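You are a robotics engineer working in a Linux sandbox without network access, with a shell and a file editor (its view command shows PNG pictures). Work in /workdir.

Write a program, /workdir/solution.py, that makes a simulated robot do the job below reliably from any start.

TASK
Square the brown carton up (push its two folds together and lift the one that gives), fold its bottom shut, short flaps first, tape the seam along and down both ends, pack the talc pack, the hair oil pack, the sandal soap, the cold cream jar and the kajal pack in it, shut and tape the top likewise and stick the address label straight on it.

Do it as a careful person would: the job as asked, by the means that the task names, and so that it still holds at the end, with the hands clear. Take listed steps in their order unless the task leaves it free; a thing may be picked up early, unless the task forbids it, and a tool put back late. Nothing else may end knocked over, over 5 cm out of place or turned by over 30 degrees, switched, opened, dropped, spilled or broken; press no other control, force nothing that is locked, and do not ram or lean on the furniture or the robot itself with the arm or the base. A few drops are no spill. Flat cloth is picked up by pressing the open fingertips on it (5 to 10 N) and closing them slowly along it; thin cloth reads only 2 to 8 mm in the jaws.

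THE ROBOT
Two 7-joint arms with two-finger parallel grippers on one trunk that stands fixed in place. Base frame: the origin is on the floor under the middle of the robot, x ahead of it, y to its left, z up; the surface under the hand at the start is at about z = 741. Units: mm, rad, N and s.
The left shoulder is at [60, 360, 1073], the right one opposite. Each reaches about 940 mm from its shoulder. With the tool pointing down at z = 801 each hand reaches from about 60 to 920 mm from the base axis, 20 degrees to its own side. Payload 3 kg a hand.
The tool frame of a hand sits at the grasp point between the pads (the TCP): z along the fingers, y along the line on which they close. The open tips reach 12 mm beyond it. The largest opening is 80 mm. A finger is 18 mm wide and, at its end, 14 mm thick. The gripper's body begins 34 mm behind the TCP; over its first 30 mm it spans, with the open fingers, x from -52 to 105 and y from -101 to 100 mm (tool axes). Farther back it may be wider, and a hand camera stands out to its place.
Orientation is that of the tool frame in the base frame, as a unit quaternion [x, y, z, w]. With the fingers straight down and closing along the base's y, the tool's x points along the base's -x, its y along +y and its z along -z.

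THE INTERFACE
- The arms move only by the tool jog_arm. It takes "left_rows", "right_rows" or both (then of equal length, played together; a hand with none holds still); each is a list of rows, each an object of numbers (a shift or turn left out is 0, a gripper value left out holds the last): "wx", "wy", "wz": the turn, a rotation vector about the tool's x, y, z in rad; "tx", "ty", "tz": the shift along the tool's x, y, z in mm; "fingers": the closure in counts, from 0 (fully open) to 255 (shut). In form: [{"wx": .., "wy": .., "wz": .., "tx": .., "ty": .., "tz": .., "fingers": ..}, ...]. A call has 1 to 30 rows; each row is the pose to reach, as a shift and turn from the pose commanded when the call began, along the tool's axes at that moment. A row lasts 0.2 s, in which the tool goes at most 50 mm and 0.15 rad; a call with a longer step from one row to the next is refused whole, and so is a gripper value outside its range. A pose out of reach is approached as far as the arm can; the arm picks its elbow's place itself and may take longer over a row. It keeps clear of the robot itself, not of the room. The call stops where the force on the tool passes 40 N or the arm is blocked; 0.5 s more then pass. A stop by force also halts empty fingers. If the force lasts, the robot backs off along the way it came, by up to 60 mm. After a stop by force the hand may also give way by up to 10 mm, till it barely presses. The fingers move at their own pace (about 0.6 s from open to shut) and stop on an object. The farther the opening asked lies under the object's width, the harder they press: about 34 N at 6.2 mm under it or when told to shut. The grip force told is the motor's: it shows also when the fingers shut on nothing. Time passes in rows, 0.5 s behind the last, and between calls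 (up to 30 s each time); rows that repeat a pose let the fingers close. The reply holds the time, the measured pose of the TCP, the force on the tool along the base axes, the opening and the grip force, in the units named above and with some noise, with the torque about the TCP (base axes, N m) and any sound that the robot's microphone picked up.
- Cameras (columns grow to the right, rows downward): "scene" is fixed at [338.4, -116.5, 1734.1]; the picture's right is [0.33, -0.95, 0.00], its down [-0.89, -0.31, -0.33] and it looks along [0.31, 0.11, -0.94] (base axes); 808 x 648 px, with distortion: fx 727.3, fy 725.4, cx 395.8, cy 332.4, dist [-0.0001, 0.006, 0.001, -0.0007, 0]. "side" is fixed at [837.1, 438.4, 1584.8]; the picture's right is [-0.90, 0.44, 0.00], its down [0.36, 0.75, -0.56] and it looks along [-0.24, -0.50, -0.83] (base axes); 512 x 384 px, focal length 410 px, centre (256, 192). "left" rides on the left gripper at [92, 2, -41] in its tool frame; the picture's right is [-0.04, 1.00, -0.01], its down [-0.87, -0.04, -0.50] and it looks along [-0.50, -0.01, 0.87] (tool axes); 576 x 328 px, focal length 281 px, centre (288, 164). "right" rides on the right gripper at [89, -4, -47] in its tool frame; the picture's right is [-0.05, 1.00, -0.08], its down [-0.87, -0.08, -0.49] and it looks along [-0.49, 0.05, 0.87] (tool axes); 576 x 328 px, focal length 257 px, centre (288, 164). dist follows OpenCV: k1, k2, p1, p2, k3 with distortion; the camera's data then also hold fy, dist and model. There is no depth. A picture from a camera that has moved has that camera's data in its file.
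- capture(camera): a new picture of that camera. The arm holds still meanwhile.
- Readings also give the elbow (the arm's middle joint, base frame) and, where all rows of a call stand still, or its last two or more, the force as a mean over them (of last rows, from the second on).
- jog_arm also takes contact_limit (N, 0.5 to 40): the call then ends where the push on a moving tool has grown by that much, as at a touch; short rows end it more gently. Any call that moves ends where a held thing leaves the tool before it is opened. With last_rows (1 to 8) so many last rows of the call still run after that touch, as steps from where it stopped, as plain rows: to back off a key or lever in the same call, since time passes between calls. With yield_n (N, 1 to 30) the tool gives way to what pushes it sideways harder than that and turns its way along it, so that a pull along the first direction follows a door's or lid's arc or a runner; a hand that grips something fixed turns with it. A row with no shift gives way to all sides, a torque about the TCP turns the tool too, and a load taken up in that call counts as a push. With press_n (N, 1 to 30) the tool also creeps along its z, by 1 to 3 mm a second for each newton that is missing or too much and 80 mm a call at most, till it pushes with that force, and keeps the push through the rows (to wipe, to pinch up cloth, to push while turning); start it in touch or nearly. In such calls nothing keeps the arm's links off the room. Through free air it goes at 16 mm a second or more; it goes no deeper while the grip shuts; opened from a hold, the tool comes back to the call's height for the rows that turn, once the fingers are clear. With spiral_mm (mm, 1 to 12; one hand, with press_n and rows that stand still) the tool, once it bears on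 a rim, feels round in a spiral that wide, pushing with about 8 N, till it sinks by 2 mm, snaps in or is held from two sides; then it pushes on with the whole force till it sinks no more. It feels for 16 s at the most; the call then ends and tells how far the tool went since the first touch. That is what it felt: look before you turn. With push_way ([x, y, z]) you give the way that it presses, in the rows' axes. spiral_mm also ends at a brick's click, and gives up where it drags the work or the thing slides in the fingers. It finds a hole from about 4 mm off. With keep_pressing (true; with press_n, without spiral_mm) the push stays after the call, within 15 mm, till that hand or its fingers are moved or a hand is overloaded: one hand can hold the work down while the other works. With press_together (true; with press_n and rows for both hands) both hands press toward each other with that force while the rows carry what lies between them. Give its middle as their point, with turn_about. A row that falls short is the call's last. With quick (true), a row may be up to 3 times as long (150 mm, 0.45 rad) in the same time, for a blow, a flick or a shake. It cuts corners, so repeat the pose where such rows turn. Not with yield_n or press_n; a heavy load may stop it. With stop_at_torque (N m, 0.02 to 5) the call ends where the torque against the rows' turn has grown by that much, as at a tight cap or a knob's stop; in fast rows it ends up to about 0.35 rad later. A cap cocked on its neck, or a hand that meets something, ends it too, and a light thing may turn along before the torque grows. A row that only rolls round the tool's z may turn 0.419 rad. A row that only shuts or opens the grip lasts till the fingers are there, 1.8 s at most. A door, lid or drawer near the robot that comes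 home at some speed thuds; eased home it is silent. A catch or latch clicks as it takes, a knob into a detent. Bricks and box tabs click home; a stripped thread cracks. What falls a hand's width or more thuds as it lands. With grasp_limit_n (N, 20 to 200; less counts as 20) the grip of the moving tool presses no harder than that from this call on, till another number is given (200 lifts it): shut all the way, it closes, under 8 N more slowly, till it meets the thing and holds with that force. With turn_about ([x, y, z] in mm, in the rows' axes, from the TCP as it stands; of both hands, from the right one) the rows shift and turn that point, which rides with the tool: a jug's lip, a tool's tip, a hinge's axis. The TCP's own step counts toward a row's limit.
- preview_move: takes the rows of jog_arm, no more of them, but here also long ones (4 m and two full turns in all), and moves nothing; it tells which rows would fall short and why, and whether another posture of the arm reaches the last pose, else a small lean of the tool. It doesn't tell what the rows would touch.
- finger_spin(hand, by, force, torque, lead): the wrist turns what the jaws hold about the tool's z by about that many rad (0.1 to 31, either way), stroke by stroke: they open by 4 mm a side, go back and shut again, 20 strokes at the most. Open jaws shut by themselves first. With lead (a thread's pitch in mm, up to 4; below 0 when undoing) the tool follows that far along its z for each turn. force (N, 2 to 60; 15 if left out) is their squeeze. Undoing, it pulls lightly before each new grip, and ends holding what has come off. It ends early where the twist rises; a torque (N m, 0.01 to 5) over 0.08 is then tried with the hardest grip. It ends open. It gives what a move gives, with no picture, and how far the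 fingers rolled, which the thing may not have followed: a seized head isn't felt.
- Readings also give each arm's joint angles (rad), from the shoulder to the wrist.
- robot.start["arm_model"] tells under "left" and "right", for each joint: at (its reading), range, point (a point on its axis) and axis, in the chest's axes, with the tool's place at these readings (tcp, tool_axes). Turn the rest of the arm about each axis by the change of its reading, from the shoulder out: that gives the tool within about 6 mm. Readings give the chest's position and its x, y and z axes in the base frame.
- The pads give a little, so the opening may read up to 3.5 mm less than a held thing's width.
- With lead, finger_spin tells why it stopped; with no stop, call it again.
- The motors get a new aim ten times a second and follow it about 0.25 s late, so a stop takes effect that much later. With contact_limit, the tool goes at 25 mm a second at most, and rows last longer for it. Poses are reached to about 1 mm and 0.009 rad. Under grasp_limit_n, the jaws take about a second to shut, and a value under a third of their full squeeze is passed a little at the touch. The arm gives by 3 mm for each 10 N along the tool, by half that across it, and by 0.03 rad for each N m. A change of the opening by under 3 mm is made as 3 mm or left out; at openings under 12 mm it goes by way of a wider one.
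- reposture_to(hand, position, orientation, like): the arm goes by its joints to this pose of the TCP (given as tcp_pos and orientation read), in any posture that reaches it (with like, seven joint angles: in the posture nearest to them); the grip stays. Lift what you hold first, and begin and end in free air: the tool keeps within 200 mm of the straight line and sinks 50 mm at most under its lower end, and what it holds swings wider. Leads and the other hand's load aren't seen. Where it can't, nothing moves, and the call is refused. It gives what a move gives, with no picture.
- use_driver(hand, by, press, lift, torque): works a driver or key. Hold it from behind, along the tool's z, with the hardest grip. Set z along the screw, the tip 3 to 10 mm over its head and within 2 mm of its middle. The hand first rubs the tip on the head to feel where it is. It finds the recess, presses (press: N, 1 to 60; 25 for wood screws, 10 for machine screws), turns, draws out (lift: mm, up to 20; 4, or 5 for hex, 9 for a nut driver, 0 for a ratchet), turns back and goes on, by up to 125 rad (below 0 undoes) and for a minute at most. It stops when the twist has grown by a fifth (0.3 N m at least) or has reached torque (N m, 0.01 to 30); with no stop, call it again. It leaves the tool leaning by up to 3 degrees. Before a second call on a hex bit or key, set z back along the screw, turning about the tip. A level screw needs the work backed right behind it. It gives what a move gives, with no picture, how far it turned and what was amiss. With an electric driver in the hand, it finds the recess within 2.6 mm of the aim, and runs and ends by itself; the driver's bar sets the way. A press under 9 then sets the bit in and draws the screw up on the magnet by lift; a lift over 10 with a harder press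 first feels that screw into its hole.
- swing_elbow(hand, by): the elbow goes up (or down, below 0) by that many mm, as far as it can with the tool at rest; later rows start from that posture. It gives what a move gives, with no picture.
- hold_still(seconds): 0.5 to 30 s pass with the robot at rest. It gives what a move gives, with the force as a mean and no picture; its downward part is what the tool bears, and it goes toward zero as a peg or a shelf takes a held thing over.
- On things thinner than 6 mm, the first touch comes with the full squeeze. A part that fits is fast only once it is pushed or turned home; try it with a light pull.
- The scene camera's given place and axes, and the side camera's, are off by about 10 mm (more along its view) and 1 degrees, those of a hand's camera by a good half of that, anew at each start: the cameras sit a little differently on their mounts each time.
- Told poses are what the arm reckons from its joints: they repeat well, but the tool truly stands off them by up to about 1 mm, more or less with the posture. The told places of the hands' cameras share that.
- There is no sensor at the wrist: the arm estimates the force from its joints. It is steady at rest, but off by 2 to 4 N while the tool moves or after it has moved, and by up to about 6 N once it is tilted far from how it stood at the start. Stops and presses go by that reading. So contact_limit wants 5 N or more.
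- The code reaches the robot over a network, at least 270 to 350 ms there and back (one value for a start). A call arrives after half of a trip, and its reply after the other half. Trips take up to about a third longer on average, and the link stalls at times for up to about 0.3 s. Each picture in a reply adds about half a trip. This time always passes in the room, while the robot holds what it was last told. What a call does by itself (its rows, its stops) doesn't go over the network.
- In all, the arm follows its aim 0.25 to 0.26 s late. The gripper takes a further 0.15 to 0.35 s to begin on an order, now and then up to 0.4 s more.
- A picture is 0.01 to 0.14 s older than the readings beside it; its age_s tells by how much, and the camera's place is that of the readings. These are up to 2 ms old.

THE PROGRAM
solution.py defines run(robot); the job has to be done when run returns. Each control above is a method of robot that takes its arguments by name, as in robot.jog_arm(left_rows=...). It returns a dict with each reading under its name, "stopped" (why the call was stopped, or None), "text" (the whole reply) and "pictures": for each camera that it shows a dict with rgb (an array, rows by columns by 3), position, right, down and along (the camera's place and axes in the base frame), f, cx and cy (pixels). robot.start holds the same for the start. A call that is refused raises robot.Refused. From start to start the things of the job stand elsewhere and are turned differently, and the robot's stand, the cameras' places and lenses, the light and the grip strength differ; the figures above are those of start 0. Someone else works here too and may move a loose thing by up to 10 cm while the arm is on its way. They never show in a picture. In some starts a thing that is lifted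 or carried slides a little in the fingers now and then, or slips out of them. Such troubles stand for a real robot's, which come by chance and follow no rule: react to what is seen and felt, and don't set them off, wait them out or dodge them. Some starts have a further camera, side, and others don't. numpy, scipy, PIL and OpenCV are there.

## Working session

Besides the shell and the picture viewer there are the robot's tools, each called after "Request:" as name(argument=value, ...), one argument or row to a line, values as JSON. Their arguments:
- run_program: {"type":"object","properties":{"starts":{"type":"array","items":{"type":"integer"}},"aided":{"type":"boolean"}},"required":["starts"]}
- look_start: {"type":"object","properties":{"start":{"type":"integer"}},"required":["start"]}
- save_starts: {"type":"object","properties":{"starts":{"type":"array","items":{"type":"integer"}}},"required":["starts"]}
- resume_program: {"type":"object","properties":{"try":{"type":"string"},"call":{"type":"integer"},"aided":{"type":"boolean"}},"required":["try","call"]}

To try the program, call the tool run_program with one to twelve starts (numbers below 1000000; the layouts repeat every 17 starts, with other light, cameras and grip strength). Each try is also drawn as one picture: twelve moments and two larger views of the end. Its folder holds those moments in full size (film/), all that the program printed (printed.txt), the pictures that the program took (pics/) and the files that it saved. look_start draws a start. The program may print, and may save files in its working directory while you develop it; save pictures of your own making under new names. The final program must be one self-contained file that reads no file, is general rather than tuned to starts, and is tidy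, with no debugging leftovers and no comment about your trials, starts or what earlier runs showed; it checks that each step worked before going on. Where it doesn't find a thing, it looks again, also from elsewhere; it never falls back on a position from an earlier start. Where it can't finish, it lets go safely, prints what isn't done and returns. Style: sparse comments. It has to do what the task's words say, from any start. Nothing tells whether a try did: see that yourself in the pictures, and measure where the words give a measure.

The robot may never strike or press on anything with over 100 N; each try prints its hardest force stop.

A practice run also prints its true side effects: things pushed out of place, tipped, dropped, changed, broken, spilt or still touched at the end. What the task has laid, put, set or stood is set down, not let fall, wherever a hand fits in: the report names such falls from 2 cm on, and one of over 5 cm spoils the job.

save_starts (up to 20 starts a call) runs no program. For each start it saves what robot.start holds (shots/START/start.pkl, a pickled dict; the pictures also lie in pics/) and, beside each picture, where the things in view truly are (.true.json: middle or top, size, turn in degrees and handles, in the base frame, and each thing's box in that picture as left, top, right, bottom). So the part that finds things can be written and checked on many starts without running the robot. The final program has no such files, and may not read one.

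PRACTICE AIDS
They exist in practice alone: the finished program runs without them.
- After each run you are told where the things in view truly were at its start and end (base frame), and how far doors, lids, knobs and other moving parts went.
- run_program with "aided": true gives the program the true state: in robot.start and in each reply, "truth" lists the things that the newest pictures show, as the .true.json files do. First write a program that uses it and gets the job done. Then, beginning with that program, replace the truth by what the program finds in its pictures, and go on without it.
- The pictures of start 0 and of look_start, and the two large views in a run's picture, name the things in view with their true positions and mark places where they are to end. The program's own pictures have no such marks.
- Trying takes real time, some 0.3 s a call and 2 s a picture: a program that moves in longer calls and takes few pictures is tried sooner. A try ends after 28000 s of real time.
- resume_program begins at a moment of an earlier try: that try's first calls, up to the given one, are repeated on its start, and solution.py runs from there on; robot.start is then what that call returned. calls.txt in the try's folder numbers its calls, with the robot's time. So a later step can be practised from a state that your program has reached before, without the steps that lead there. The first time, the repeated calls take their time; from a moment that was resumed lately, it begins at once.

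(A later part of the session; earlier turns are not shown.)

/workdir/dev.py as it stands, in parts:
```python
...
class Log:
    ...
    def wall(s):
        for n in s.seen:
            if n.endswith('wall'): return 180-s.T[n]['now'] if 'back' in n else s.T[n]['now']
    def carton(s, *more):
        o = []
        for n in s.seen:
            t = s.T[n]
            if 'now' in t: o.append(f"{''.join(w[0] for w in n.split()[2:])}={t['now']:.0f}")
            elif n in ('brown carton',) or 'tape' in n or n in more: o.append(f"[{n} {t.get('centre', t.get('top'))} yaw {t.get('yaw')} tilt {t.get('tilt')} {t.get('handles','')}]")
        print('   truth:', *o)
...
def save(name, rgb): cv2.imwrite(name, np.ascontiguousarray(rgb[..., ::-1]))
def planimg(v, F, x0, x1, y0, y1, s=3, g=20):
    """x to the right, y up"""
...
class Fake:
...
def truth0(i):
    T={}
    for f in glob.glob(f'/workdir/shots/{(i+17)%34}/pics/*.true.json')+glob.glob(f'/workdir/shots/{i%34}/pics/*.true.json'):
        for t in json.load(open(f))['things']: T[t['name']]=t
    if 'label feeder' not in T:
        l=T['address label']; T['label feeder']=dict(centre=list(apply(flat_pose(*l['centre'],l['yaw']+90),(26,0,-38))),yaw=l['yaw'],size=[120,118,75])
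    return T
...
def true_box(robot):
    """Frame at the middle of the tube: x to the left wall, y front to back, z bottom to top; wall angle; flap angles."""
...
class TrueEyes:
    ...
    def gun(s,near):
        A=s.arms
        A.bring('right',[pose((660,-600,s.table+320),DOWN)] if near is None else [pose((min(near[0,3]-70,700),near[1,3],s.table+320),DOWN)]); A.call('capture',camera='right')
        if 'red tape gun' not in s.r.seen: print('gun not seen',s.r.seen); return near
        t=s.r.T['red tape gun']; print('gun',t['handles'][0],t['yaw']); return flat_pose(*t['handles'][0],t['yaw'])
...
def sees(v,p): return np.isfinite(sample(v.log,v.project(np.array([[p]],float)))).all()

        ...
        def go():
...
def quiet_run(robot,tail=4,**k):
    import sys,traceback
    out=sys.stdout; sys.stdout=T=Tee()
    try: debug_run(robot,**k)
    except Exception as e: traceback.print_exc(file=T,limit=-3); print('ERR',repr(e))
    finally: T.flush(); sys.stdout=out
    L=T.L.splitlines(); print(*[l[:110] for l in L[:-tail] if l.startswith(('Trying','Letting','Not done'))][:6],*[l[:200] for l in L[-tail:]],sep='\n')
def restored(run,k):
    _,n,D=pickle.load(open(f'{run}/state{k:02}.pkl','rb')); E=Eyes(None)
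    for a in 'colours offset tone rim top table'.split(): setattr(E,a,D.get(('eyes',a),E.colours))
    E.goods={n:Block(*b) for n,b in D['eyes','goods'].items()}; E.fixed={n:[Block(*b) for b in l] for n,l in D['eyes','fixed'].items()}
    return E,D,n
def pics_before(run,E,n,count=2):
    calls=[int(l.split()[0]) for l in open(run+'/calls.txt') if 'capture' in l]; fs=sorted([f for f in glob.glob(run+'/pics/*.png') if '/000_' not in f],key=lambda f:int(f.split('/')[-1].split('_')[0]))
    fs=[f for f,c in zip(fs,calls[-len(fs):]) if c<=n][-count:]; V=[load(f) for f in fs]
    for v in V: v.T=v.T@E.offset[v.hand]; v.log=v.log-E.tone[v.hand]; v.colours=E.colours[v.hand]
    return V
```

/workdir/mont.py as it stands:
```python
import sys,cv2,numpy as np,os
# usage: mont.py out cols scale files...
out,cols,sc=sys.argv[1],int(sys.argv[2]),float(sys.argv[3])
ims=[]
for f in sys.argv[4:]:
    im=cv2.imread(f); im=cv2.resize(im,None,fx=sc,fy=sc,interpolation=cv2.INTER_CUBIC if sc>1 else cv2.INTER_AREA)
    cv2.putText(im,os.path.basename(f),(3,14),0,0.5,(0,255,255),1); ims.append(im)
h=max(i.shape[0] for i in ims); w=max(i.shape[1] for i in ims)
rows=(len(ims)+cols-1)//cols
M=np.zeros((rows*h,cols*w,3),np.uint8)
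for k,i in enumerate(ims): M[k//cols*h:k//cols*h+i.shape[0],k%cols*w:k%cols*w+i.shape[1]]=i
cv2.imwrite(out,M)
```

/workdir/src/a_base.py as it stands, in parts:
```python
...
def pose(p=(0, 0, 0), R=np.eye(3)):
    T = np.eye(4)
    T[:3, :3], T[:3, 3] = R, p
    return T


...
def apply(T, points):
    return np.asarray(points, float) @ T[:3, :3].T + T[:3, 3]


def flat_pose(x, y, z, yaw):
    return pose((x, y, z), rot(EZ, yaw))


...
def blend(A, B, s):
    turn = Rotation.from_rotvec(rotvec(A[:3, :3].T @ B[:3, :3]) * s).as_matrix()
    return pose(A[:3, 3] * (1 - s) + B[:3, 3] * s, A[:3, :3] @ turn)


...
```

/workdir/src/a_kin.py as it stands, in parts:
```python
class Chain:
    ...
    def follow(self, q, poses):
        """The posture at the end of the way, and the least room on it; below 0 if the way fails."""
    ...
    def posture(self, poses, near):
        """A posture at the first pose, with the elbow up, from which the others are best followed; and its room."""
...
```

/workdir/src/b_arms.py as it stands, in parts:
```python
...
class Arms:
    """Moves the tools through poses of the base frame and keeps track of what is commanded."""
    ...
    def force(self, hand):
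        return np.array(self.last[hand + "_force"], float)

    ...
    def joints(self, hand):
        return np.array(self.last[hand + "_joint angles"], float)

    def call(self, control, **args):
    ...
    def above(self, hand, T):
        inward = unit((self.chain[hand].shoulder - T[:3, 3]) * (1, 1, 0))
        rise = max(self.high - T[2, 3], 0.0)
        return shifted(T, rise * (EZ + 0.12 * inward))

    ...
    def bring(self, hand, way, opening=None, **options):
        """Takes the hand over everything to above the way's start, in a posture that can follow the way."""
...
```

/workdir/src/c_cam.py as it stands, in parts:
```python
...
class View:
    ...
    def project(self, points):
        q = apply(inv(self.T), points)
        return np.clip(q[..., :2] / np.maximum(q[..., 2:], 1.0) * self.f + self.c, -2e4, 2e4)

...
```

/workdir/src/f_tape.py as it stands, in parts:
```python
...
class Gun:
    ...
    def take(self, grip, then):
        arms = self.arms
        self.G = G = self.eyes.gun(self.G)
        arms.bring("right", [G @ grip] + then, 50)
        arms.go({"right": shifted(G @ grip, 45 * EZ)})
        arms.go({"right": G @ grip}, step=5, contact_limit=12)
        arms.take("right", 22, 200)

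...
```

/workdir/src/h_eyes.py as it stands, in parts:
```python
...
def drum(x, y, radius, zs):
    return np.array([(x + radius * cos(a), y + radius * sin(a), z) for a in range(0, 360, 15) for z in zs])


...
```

View /workdir/runs/084_start176/film.png

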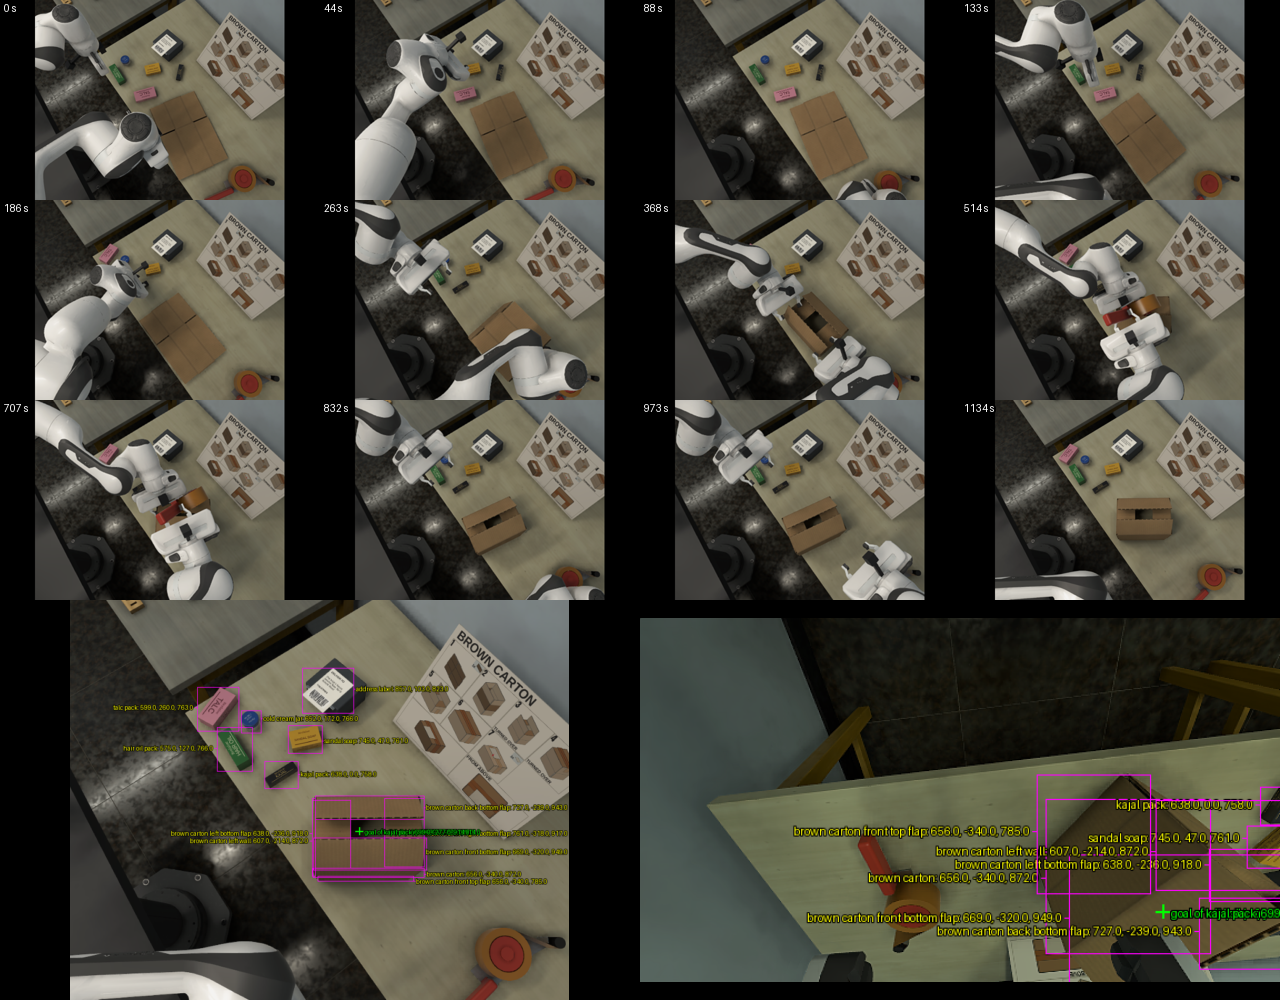

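```bash
cd /workdir && cat > solution.py <<'E'
import sys; sys.path.insert(0,'/workdir')
from dev import *
def prep(J,robot):
    arms=J.arms; robot.n=183; J.carton.K=flat_pose(643,-280,J.eyes.table,81); J.carton.flaps=np.array([45,88,45,88.]); J.carton.see()
    K=J.carton.K@pose((0,0,J.carton.top)); print('table',J.eyes.table, truth0(176%17)['talc pack']['foot_top_z'])
    def roller(y, z, angle):
        x = -cos(angle) * EY - sin(angle) * EZ
        return K @ pose((0, y, z), np.column_stack([x, np.cross(-EX, x), -EX])) @ inv(ROLLER) @ TAPING_GRIP
    def straddle(z): return K @ pose((0, 68, z), rot(EZ, -15) @ rot(EX, 48) @ aim(-EY, -EZ)) @ pose((-9, 0, -12))
    def show(*w):
        S=robot.T; g=S.get('red tape gun')
        print(*w,'L',K[:3,:3].T@arms.force('left'),'R',K[:3,:3].T@arms.force('right'),[S[f'brown carton {w} bottom flap']['now'] if f'brown carton {w} bottom flap' in robot.seen else None for w in ('front','back','left','right')],robot.wall(),apply(inv(K),true_box(robot)[0][:3,3]),arms.heard); arms.heard=[]
    J.gun.take(TAPING_GRIP,[])
    arms.bring("left", [straddle(0)], 80); arms.call('capture',camera='scene')
    arms.go({"left": straddle(75)})
    for z in (10,0,-4,-8,-11,-14):
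        arms.go({'left':straddle(z)},step=6); show(z)
    stroke = [roller(-140, -45, 95), roller(-END, 12, 95), roller(END, 12, 65), roller(126, -45, 28)]
    arms.bring("right", [roller(-140, 30, 92)] + stroke, step=25, turn=0.08)
    arms.go({"right": stroke[0]}, step=20); show('free')
    for d in (0,2,4,6):
        arms.go({'right':roller(-126+d,-44,95)},step=6); show('d',d)
    for z in (-16,-18,-20,-22):
        arms.go({'left':straddle(z)},step=3); show(z)
def run(robot): quiet_run(robot,24,state='/workdir/runs/084_start176/state05.pkl',prep=prep,last=0)
E
```

```text
(no output)
```

Request:
resume_program(
  try="084_start176",
  call=183,
  aided=true,
)

```text
start 176: the program ran to its end; ended at 481 s after 34 calls; force stops 0; side effects: parcel back bottom is still touched; parcel front bottom is still touched; parcel gun is still touched; picture: runs/085_start176/film.png
truly, at the start (base frame, mm): brown carton middle [712.0, -253.0, 750.0], turned -102.0 degrees; talc pack middle [635.0, -51.0, 763.0], turned 162.0 degrees; brown carton inside top [671.0, -244.0, 826.0], turned -102.0 degrees; hair oil pack middle [575.0, 127.0, 766.0], turned 88.0 degrees; sandal soap middle [745.0, 47.0, 761.0], turned -21.0 degrees; cold cream jar middle [652.0, 172.0, 766.0], turned -170.0 degrees; kajal pack middle [853.0, -47.0, 758.0], turned 43.0 degrees; address label middle [857.0, 103.0, 823.0], turned -79.0 degrees; brown carton back bottom flap middle [597.0, -382.0, 759.0], turned to 0.0 degrees (shut 90.0, open 0.0); brown carton front bottom flap middle [628.0, -235.0, 750.0], turned to 0.0 degrees (shut 90.0, open 0.0); brown carton left bottom flap middle [639.0, -202.0, 756.0], turned to 0.0 degrees (shut 90.0, open 0.0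); brown carton back wall middle [682.0, -400.0, 759.0], turned to 178.0 degrees (shut 90.0, open 0.0); brown carton left wall middle [719.0, -218.0, 756.0], turned to 2.0 degrees (shut 90.0, open 0.0); brown carton back top flap middle [766.0, -417.0, 759.0], turned to 0.0 degrees (shut 90.0, open 0.0); brown carton front top flap middle [797.0, -270.0, 750.0], turned to 0.0 degrees (shut 90.0, open 0.0); brown carton left top flap middle [800.0, -235.0, 756.0], turned to 0.0 degrees (shut 90.0, open 0.0)
truly, at the end (base frame, mm): brown carton middle [632.0, -352.0, 872.0], turned -9.0 degrees; talc pack middle [599.0, 260.0, 763.0], turned -155.0 degrees; brown carton inside top [644.0, -276.0, 914.0], turned -9.0 degrees; hair oil pack middle [575.0, 127.0, 766.0], turned 88.0 degrees; sandal soap middle [745.0, 47.0, 761.0], turned -21.0 degrees; cold cream jar middle [652.0, 172.0, 766.0], turned -170.0 degrees; kajal pack middle [638.0, 0.0, 758.0], turned 0.0 degrees; address label middle [857.0, 103.0, 823.0], turned -79.0 degrees; brown carton left bottom flap middle [572.0, -266.0, 916.0], turned to 90.0 degrees (shut 90.0, open 0.0); brown carton left wall middle [534.0, -259.0, 872.0], turned to 89.2 degrees (shut 90.0, open 0.0); brown carton front bottom flap middle [638.0, -314.0, 920.0], turned to 90.3 degrees (shut 90.0, open 0.0); red tape gun middle [827.0, -274.0, 1023.0], turned 88.0 degrees; brown carton back bottom flap middle [651.0, -238.0, 920.0], turned to 90.3 degrees (shut 90.0, open 0.0); brown carton back wall middle [657.0, -200.0, 872.0], turned to 90.8 degrees (shut 90.0, open 0.0); brown carton right bottom flap middle [717.0, -287.0, 916.0], turned to 90.0 degrees (shut 90.0, open 0.0); brown carton left top flap middle [534.0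, -259.0, 789.0], turned to 0.0 degrees (shut 90.0, open 0.0)
truly, parts that move: brown carton back bottom flap turns from 90 (shut) to 0 (open) degrees: 0 at the start, 0 to 90.3 on the way, 90.3 at the end; brown carton front bottom flap turns from 90 (shut) to 0 (open) degrees: 0 at the start, 0 to 90.3 on the way, 90.3 at the end; brown carton left bottom flap turns from 90 (shut) to 0 (open) degrees: 0 at the start, 0 to 102.5 on the way, 90 at the end; brown carton back wall turns from 90 (shut) to 0 (open) degrees: 178 at the start, 47.7 to 178 on the way, 90.8 at the end; brown carton left wall turns from 90 (shut) to 0 (open) degrees: 2 at the start, 2 to 132.3 on the way, 89.2 at the end; brown carton back top flap turns from 90 (shut) to 0 (open) degrees: 0 at the start, -3.5 to 4.8 on the way, 0.6 at the end; brown carton front top flap turns from 90 (shut) to 0 (open) degrees: 0 at the start, -4.2 to 3.7 on the way, 0.6 at the end; brown carton left top flap turns from 90 (shut) to 0 (open) degrees: 0 at the start, 0 to 0 on the way, 0 at the end
   [187] see carton 643 -280 81 [174  -1  45  89  47  86] q79 e(-0.6 1.5 -0.1) a89 bb45 fb45 lb87 rb87
table 748.6648031776612 [748.0, 778.0]
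   [189] see tape gun 652 -698 5 [0] q91 e(0.6 -0.9 1.1)
10 L [-1.9 -4.3  7.5] R [0.2 0.  0. ] [65.3, 70.2, 88.4, 88.7] 89.3 [  2.7  -1.3 -50.7] []
0 L [-1.7 -4.4 10.4] R [-1.1 -0.2 -0.1] [76.0, 80.4, 89.0, 89.2] 89.2 [  4.5  -1.2 -50.7] []
-4 L [-0.8 -2.7 11.2] R [-0.2  1.   1.8] [80.6, 84.1, 89.2, 89.4] 89.2 [  4.4  -1.1 -50.8] []
-8 L [-2.5 -4.7 13. ] R [-0.1  0.4 -0.1] [85.7, 87.8, 89.5, 89.6] 89.2 [  4.4  -1.1 -50.8] []
-11 L [-1.9 -4.4 15.1] R [-0.3 -0.3  0.1] [89.0, 90.0, 89.7, 89.7] 89.2 [  4.5  -1.1 -50.8] []
-14 L [-1.6 -4.4 19.4] R [-0.1 -0.7 -0.8] [90.2, 90.3, 90.0, 90.0] 89.2 [  4.5  -1.1 -50.7] []
free L [-0.5 -2.7 20.2] R [-0.3 -0.2 -2. ] [90.3, 90.3, 90.0, 90.0] 89.2 [  4.5  -1.1 -50.7] []
d 0 L [-1.6 -4.4 18.7] R [-0.1 -0.3 -2.7] [90.3, 90.3, 90.0, 90.0] 89.2 [  4.5  -1.1 -50.7] []
d 2 L [-1.7 -4.  19.1] R [-0.5 -0.2 -3. ] [90.3, 90.3, 90.0, 90.0] 89.2 [  4.5  -1.1 -50.7] []
d 4 L [-1.7 -3.9 19.3] R [ 0.5 -1.1 -2.6] [90.3, 90.3, 90.0, 90.0] 89.2 [  4.5  -1.1 -50.7] []
d 6 L [-1.5 -3.8 19.5] R [ 0.2  0.2 -2.3] [90.3, 90.3, 90.0, 90.0] 89.2 [  4.5  -1.1 -50.7] []
-16 L [-2.  -3.7 23.1] R [ 0.1 -0.1 -2.4] [90.3, 90.3, 90.0, 90.0] 89.2 [  3.9  -1.1 -50.7] []
-18 L [-1.7 -3.2 25.9] R [ 0.2  0.  -2.2] [90.3, 90.3, 90.0, 90.0] 89.2 [  4.3  -1.  -50.7] []
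-20 L [-1.1 -2.6 29.2] R [ 0.2 -0.1 -2.2] [90.3, 90.3, 90.0, 90.0] 89.2 [  4.3  -1.  -50.7] []
-22 L [-1.  -2.7 30.5] R [ 0.2 -0.1 -2.2] [90.3, 90.3, 90.0, 90.0] 89.2 [  4.3  -1.  -50.7] []
The parcel is packed, taped and labelled.
END 480.6 0
```

```bash
cd /workdir && python - <<'E'
from dev import *
for i in (0,1,2,3,4,5,6,11,12,13):
    t=truth0(i)['red tape gun']; G=flat_pose(*t['handles'][0],t['yaw']); m=apply(inv(G),t['centre']); print(i,m,t['size'])
K=flat_pose(643,-280,748.66+174,81)
angle=95;x = -cos(angle) * EY - sin(angle) * EZ
G=K @ pose((0, -120, -44), np.column_stack([x, np.cross(-EX, x), -EX])) @ inv(ROLLER)
print(apply(G,m))
E
python mont.py v/a.png 1 1.5 runs/085_start176/film/11*
```

```text
Traceback (most recent call last):
  File "<stdin>", line 3, in <module>
KeyError: 'red tape gun'
```

View /workdir/runs/085_start176/film.png

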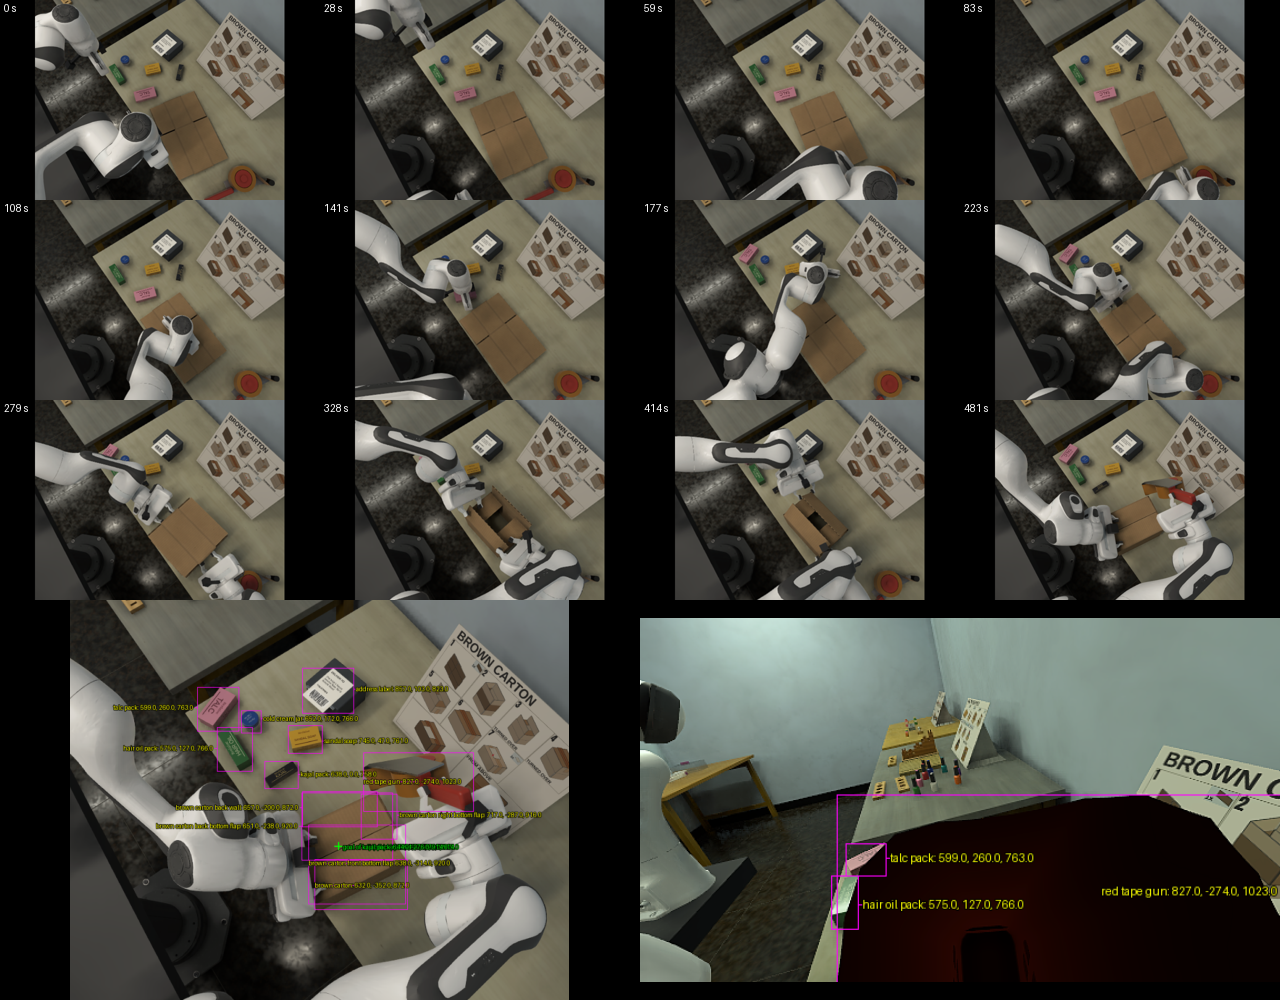

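```bash
cd /workdir; sed -n '183,200p' runs/084_start176/calls.txt | cut -c1-150; python - <<'E'
from dev import *
for i in range(17):
    T=truth0(i); t=T.get('red tape gun'); c=T['brown carton']
    if t: G=flat_pose(*t['handles'][0],t['yaw']); m=apply(inv(G),t['centre']); print(i,t['handles'][0],t['yaw'],m,t['size'],c['centre'])
E
ls runs/084_start176/pics | sed -n '28,60p' | grep png | tr '\n' ' '
```

```text
183 429.4 s capture
184 432.9 s jog_arm
185 433.1 s capture
186 435.0 s jog_arm
187 437.0 s jog_arm
188 439.6 s jog_arm
189 441.7 s jog_arm
190 446.5 s jog_arm
191 447.7 s jog_arm
192 451.3 s jog_arm
193 452.6 s jog_arm
194 455.8 s jog_arm
195 459.6 s reposture_to
196 461.8 s reposture_to
197 462.9 s jog_arm
198 464.5 s jog_arm
199 465.9 s jog_arm
200 466.9 s jog_arm
1 [710.0, -675.0, 759.0] 65.0 [93.5 17.1  0. ] [307.0, 125.0, 58.0] [730.0, -171.0, 732.0]
037_right.png 040_right.png 044_right.png 060_right.png 069_right.png 078_right.png 083_left.png 102_right.png 117_right.png 125_right.png 150_left.png 153_right.png 168_left.png 171_right.png 203_left.png 206_right.png 218_left.png 
```

```bash
cd /workdir && grep -h "see tape gun" -m1 runs/084_*/log.txt runs/082_*/log.txt | cut -c1-60; python - <<'E'
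from dev import *
run='runs/084_start176'; E,D,n=restored(run,1); G=D['gun','G']
V=[v for v in pics_before(run,E,n,11) if v.hand=='right']+pics_before(run,E,n+5,1)
ims=[]
for v in V:
    c=v.project(apply(G,(130,0,0)))
    if 40<c[0]<536 and 30<c[1]<300:
        z=4; im=cv2.resize(cv2.copyMakeBorder(v.rgb,100,100,100,100,0),None,fx=z,fy=z,interpolation=cv2.INTER_CUBIC)
        for p in v.project(apply(G,drum(234,-32,12,(-29,29)))): cv2.circle(im,tuple(np.int32((p+100.5)*z)),1,(0,255,255),-1)
        c=np.int32((c+100)*z); ims.append(im[c[1]-300:c[1]+300,c[0]-300:c[0]+300])
print(len(ims)); save('v/a.png',np.hstack(ims[:3]))
E
```

```text
   [32] see tape gun 774 -632 40 [0] q94 
   [33] see tape gun 711 -673 65 [0] q90 e(2.5 -0.3 0.3)
   [32] see tape gun 686 -398 333 [0] q95 
   [32] see tape gun 686 -543 322 [0] q87 
   [33] see tape gun 782 -577 58 [0] q94 
   [33] see tape gun 641 -625 348 [0] q89 
   [32] see tape gun 737 -525 22 [0] q92 
   [32] see tape gun 730 -715 25 [1] q80 
   [32] see tape gun 636 -546 305 [0] q91 e(0.5 0.1 0.7)
   [33] see tape gun 805 -708 64 [0] q93 
   [33] see tape gun 806 -477 54 [1] q78 
3
```

View /workdir/v/a.png

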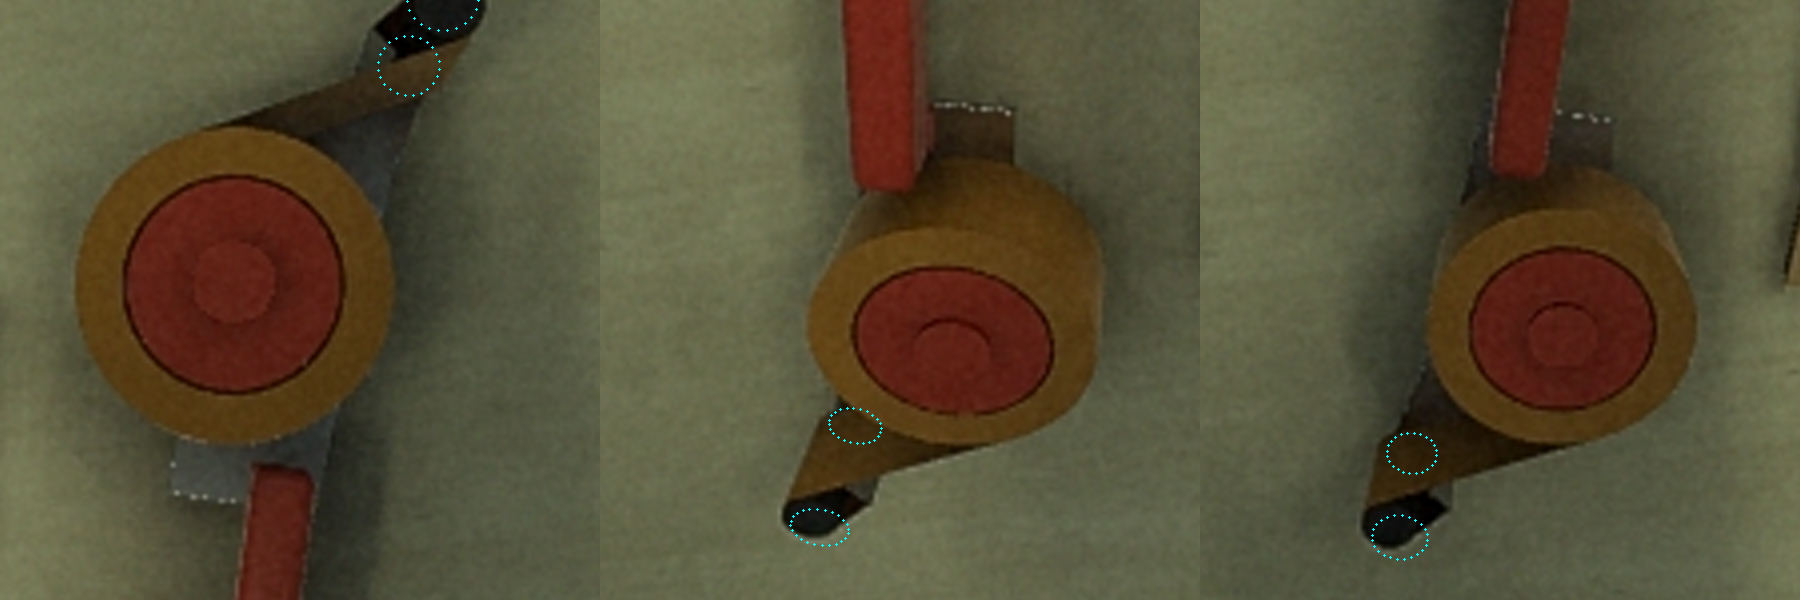

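```bash
cd /workdir && cat > exp/gunway.py <<'E'
import sys; sys.path.insert(0,'/workdir')
from dev import *
np.set_printoptions(precision=2)
A=Arms(Fake(0)); C=A.chain['right']
for (kx,ky,tz) in ((645,-280,748),(665,-280,730),(645,-200,730),(665,-200,748)):
  for top in (174,100):
    A.high=tz+315; K=flat_pose(kx,ky,tz+top,82); G=flat_pose(650,ky-410,tz+29,5)
    def roller(y, z, angle):
        x = -cos(angle) * EY - sin(angle) * EZ
        return K @ pose((0, y, z), np.column_stack([x, np.cross(-EX, x), -EX])) @ inv(ROLLER) @ TAPING_GRIP
    def reared(s):
        R=blend(np.eye(4),pose(R=rot(EY,55)@rot(EX,90)),s)[:3,:3]
        up=R[2,2]; return G@ROLLER@pose((0,0,-29+29*up+12*np.sqrt(1-up*up)),R)@inv(ROLLER)@TAPING_GRIP
    stroke = [roller(-140, -45, 95), roller(-END, 12, 95), roller(END, 12, 65), roller(126, -45, 28)]
    up=[reared(s) for s in np.linspace(0,.7,5)]
    way=[A.above('right',up[0])]+up+[A.above('right',up[-1]),A.above('right',roller(-140,30,92))]+stroke
    q=A.joints('right'); print(kx,ky,tz,top)
    o=[]
    for T in way:
        q,r=C.follow(q,[T]); o.append(round(float(r),2))
        if (kx,ky,top)==(645,-280,174): print('  ',T[:3,3].round(),q,round(r,2))
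    print(o,C.posture(way[-5:],q))
E
python exp/gunway.py
```

```text
645 -280 748 174
   [ 662. -671. 1063.] [-0.3   0.52 -0.21  1.35  0.02  1.42 -0.58] 0.63
   [ 693. -686.  777.] [-0.34  0.98 -0.17  1.31  0.07  0.99 -0.57] 0.65
   [ 699. -665.  815.] [-0.42  1.13 -0.1   0.9   0.18  1.5  -0.5 ] 0.35
   [ 713. -655.  852.] [-0.54  1.3   0.16  0.55  0.04  1.77 -0.38] -10.03
   [ 733. -655.  886.] [-0.64  1.3   0.38  0.55 -0.    1.88 -0.24] -40.95
   [ 757. -667.  912.] [-0.72  1.32  0.54  0.55 -0.    1.94 -0.11] -43.5
   [ 741. -659. 1063.] [-0.79  1.28  0.69  0.55 -0.    2.04  0.03] -37.38
   [ 822. -305. 1142.] [-0.79  1.32  0.85  0.55  0.06  2.07  0.35] -6.17
   [ 832. -306. 1064.] [-0.78  1.24  1.08  1.19  0.79  1.24  1.28] 0
   [ 806. -303. 1121.] [-0.88  1.11  1.15  1.36  0.85  1.19  1.29] 0.51
   [ 481. -257. 1121.] [-1.91  0.86  1.75  2.58  1.04  1.09  0.46] 0.46
   [ 368. -241.  995.] [-2.    0.92  1.53  2.87  0.77  1.   -0.36] 0.17
[0.63, 0.65, 0.35, -10.03, -40.95, -43.5, -37.38, -6.17, 0.0, 0.51, 0.46, 0.17] (array([-0.67,  0.95,  0.79,  1.22,  1.15,  1.38,  1.22]), np.float64(0.24969145772718981))
645 -280 748 100
[0.63, 0.65, 0.35, -10.03, -40.95, -43.5, -37.38, -6.04, 0.04, 0.44, 0.47, 0.25] (array([-0.52,  0.97,  0.51,  1.21,  1.31,  1.5 ,  1.1 ]), np.float64(0.3181125507529714))
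665 -280 730 174
[0.62, 0.61, 0.33, -10.57, -40.95, -43.57, -36.68, -8.47, -4.7, 0.24, 0.49, 0.22] (array([-0.61,  1.05,  0.77,  1.08,  1.11,  1.39,  1.25]), np.float64(0.3088041443408156))
665 -280 730 100
[0.62, 0.61, 0.33, -10.57, -40.95, -43.57, -36.68, -9.07, -4.18, 0.24, 0.4, 0.3] (array([-0.49,  1.08,  0.53,  1.06,  1.27,  1.49,  1.14]), np.float64(0.33716871070087784))
645 -200 730 174
[0.63, 0.59, 0.64, -2.74, -23.3, -44.25, -22.21, 0.1, 0.41, 0.54, 0.44, 0.18] (array([-0.58,  0.93,  0.79,  1.3 ,  1.22,  1.27,  1.14]), np.float64(0.21592129686714046))
645 -200 730 100
[0.63, 0.59, 0.64, -2.74, -23.3, -44.25, -22.21, 0.13, 0.3, 0.44, 0.45, 0.26] (array([-0.56,  1.03,  0.75,  1.29,  1.19,  1.28,  1.05]), np.float64(0.30374514304972466))
665 -200 748 174
[0.64, 0.61, 0.66, -2.32, -23.13, -43.91, -22.79, 0.0, 0.37, 0.5, 0.5, 0.21] (array([-0.52,  0.98,  0.78,  1.16,  1.19,  1.28,  1.22]), np.float64(0.25860515988884414))
665 -200 748 100
[0.64, 0.61, 0.66, -2.32, -23.13, -43.91, -22.79, 0.04, 0.26, 0.42, 0.5, 0.28] (array([-0.51,  1.07,  0.75,  1.16,  1.17,  1.29,  1.12]), np.float64(0.33240480504240644))
```

```bash
cd /workdir && python - <<'E'
from dev import *
ims=[]
for s in (176,174,170,182):
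    run=f'runs/084_start{s}'; E,D,n=restored(run,1); G=D['gun','G']
    V=[v for v in pics_before(run,E,n,11) if v.hand=='right']+pics_before(run,E,n+5,1)
    V=[v for v in V if sees(v,apply(G,(240,-50,0)))]
    v=min(V,key=lambda v:np.linalg.norm(apply(inv(G),v.T[:3,3])-(260,-200,250))); print(apply(inv(G),v.T[:3,3]))
    ims.append(cv2.convertScaleAbs(planimg(v,G@pose((0,0,-29)),40,270,-70,60,3),alpha=1.6))
save('v/a.png',np.vstack([np.hstack(ims[:2]),np.hstack(ims[2:])]))
E
```

```text
[ 67.7  23.8 355.2]
[ 72.3 151.6 389.4]
[ 63.  193.5 383.7]
[ -2.4 102.8 378.7]
```

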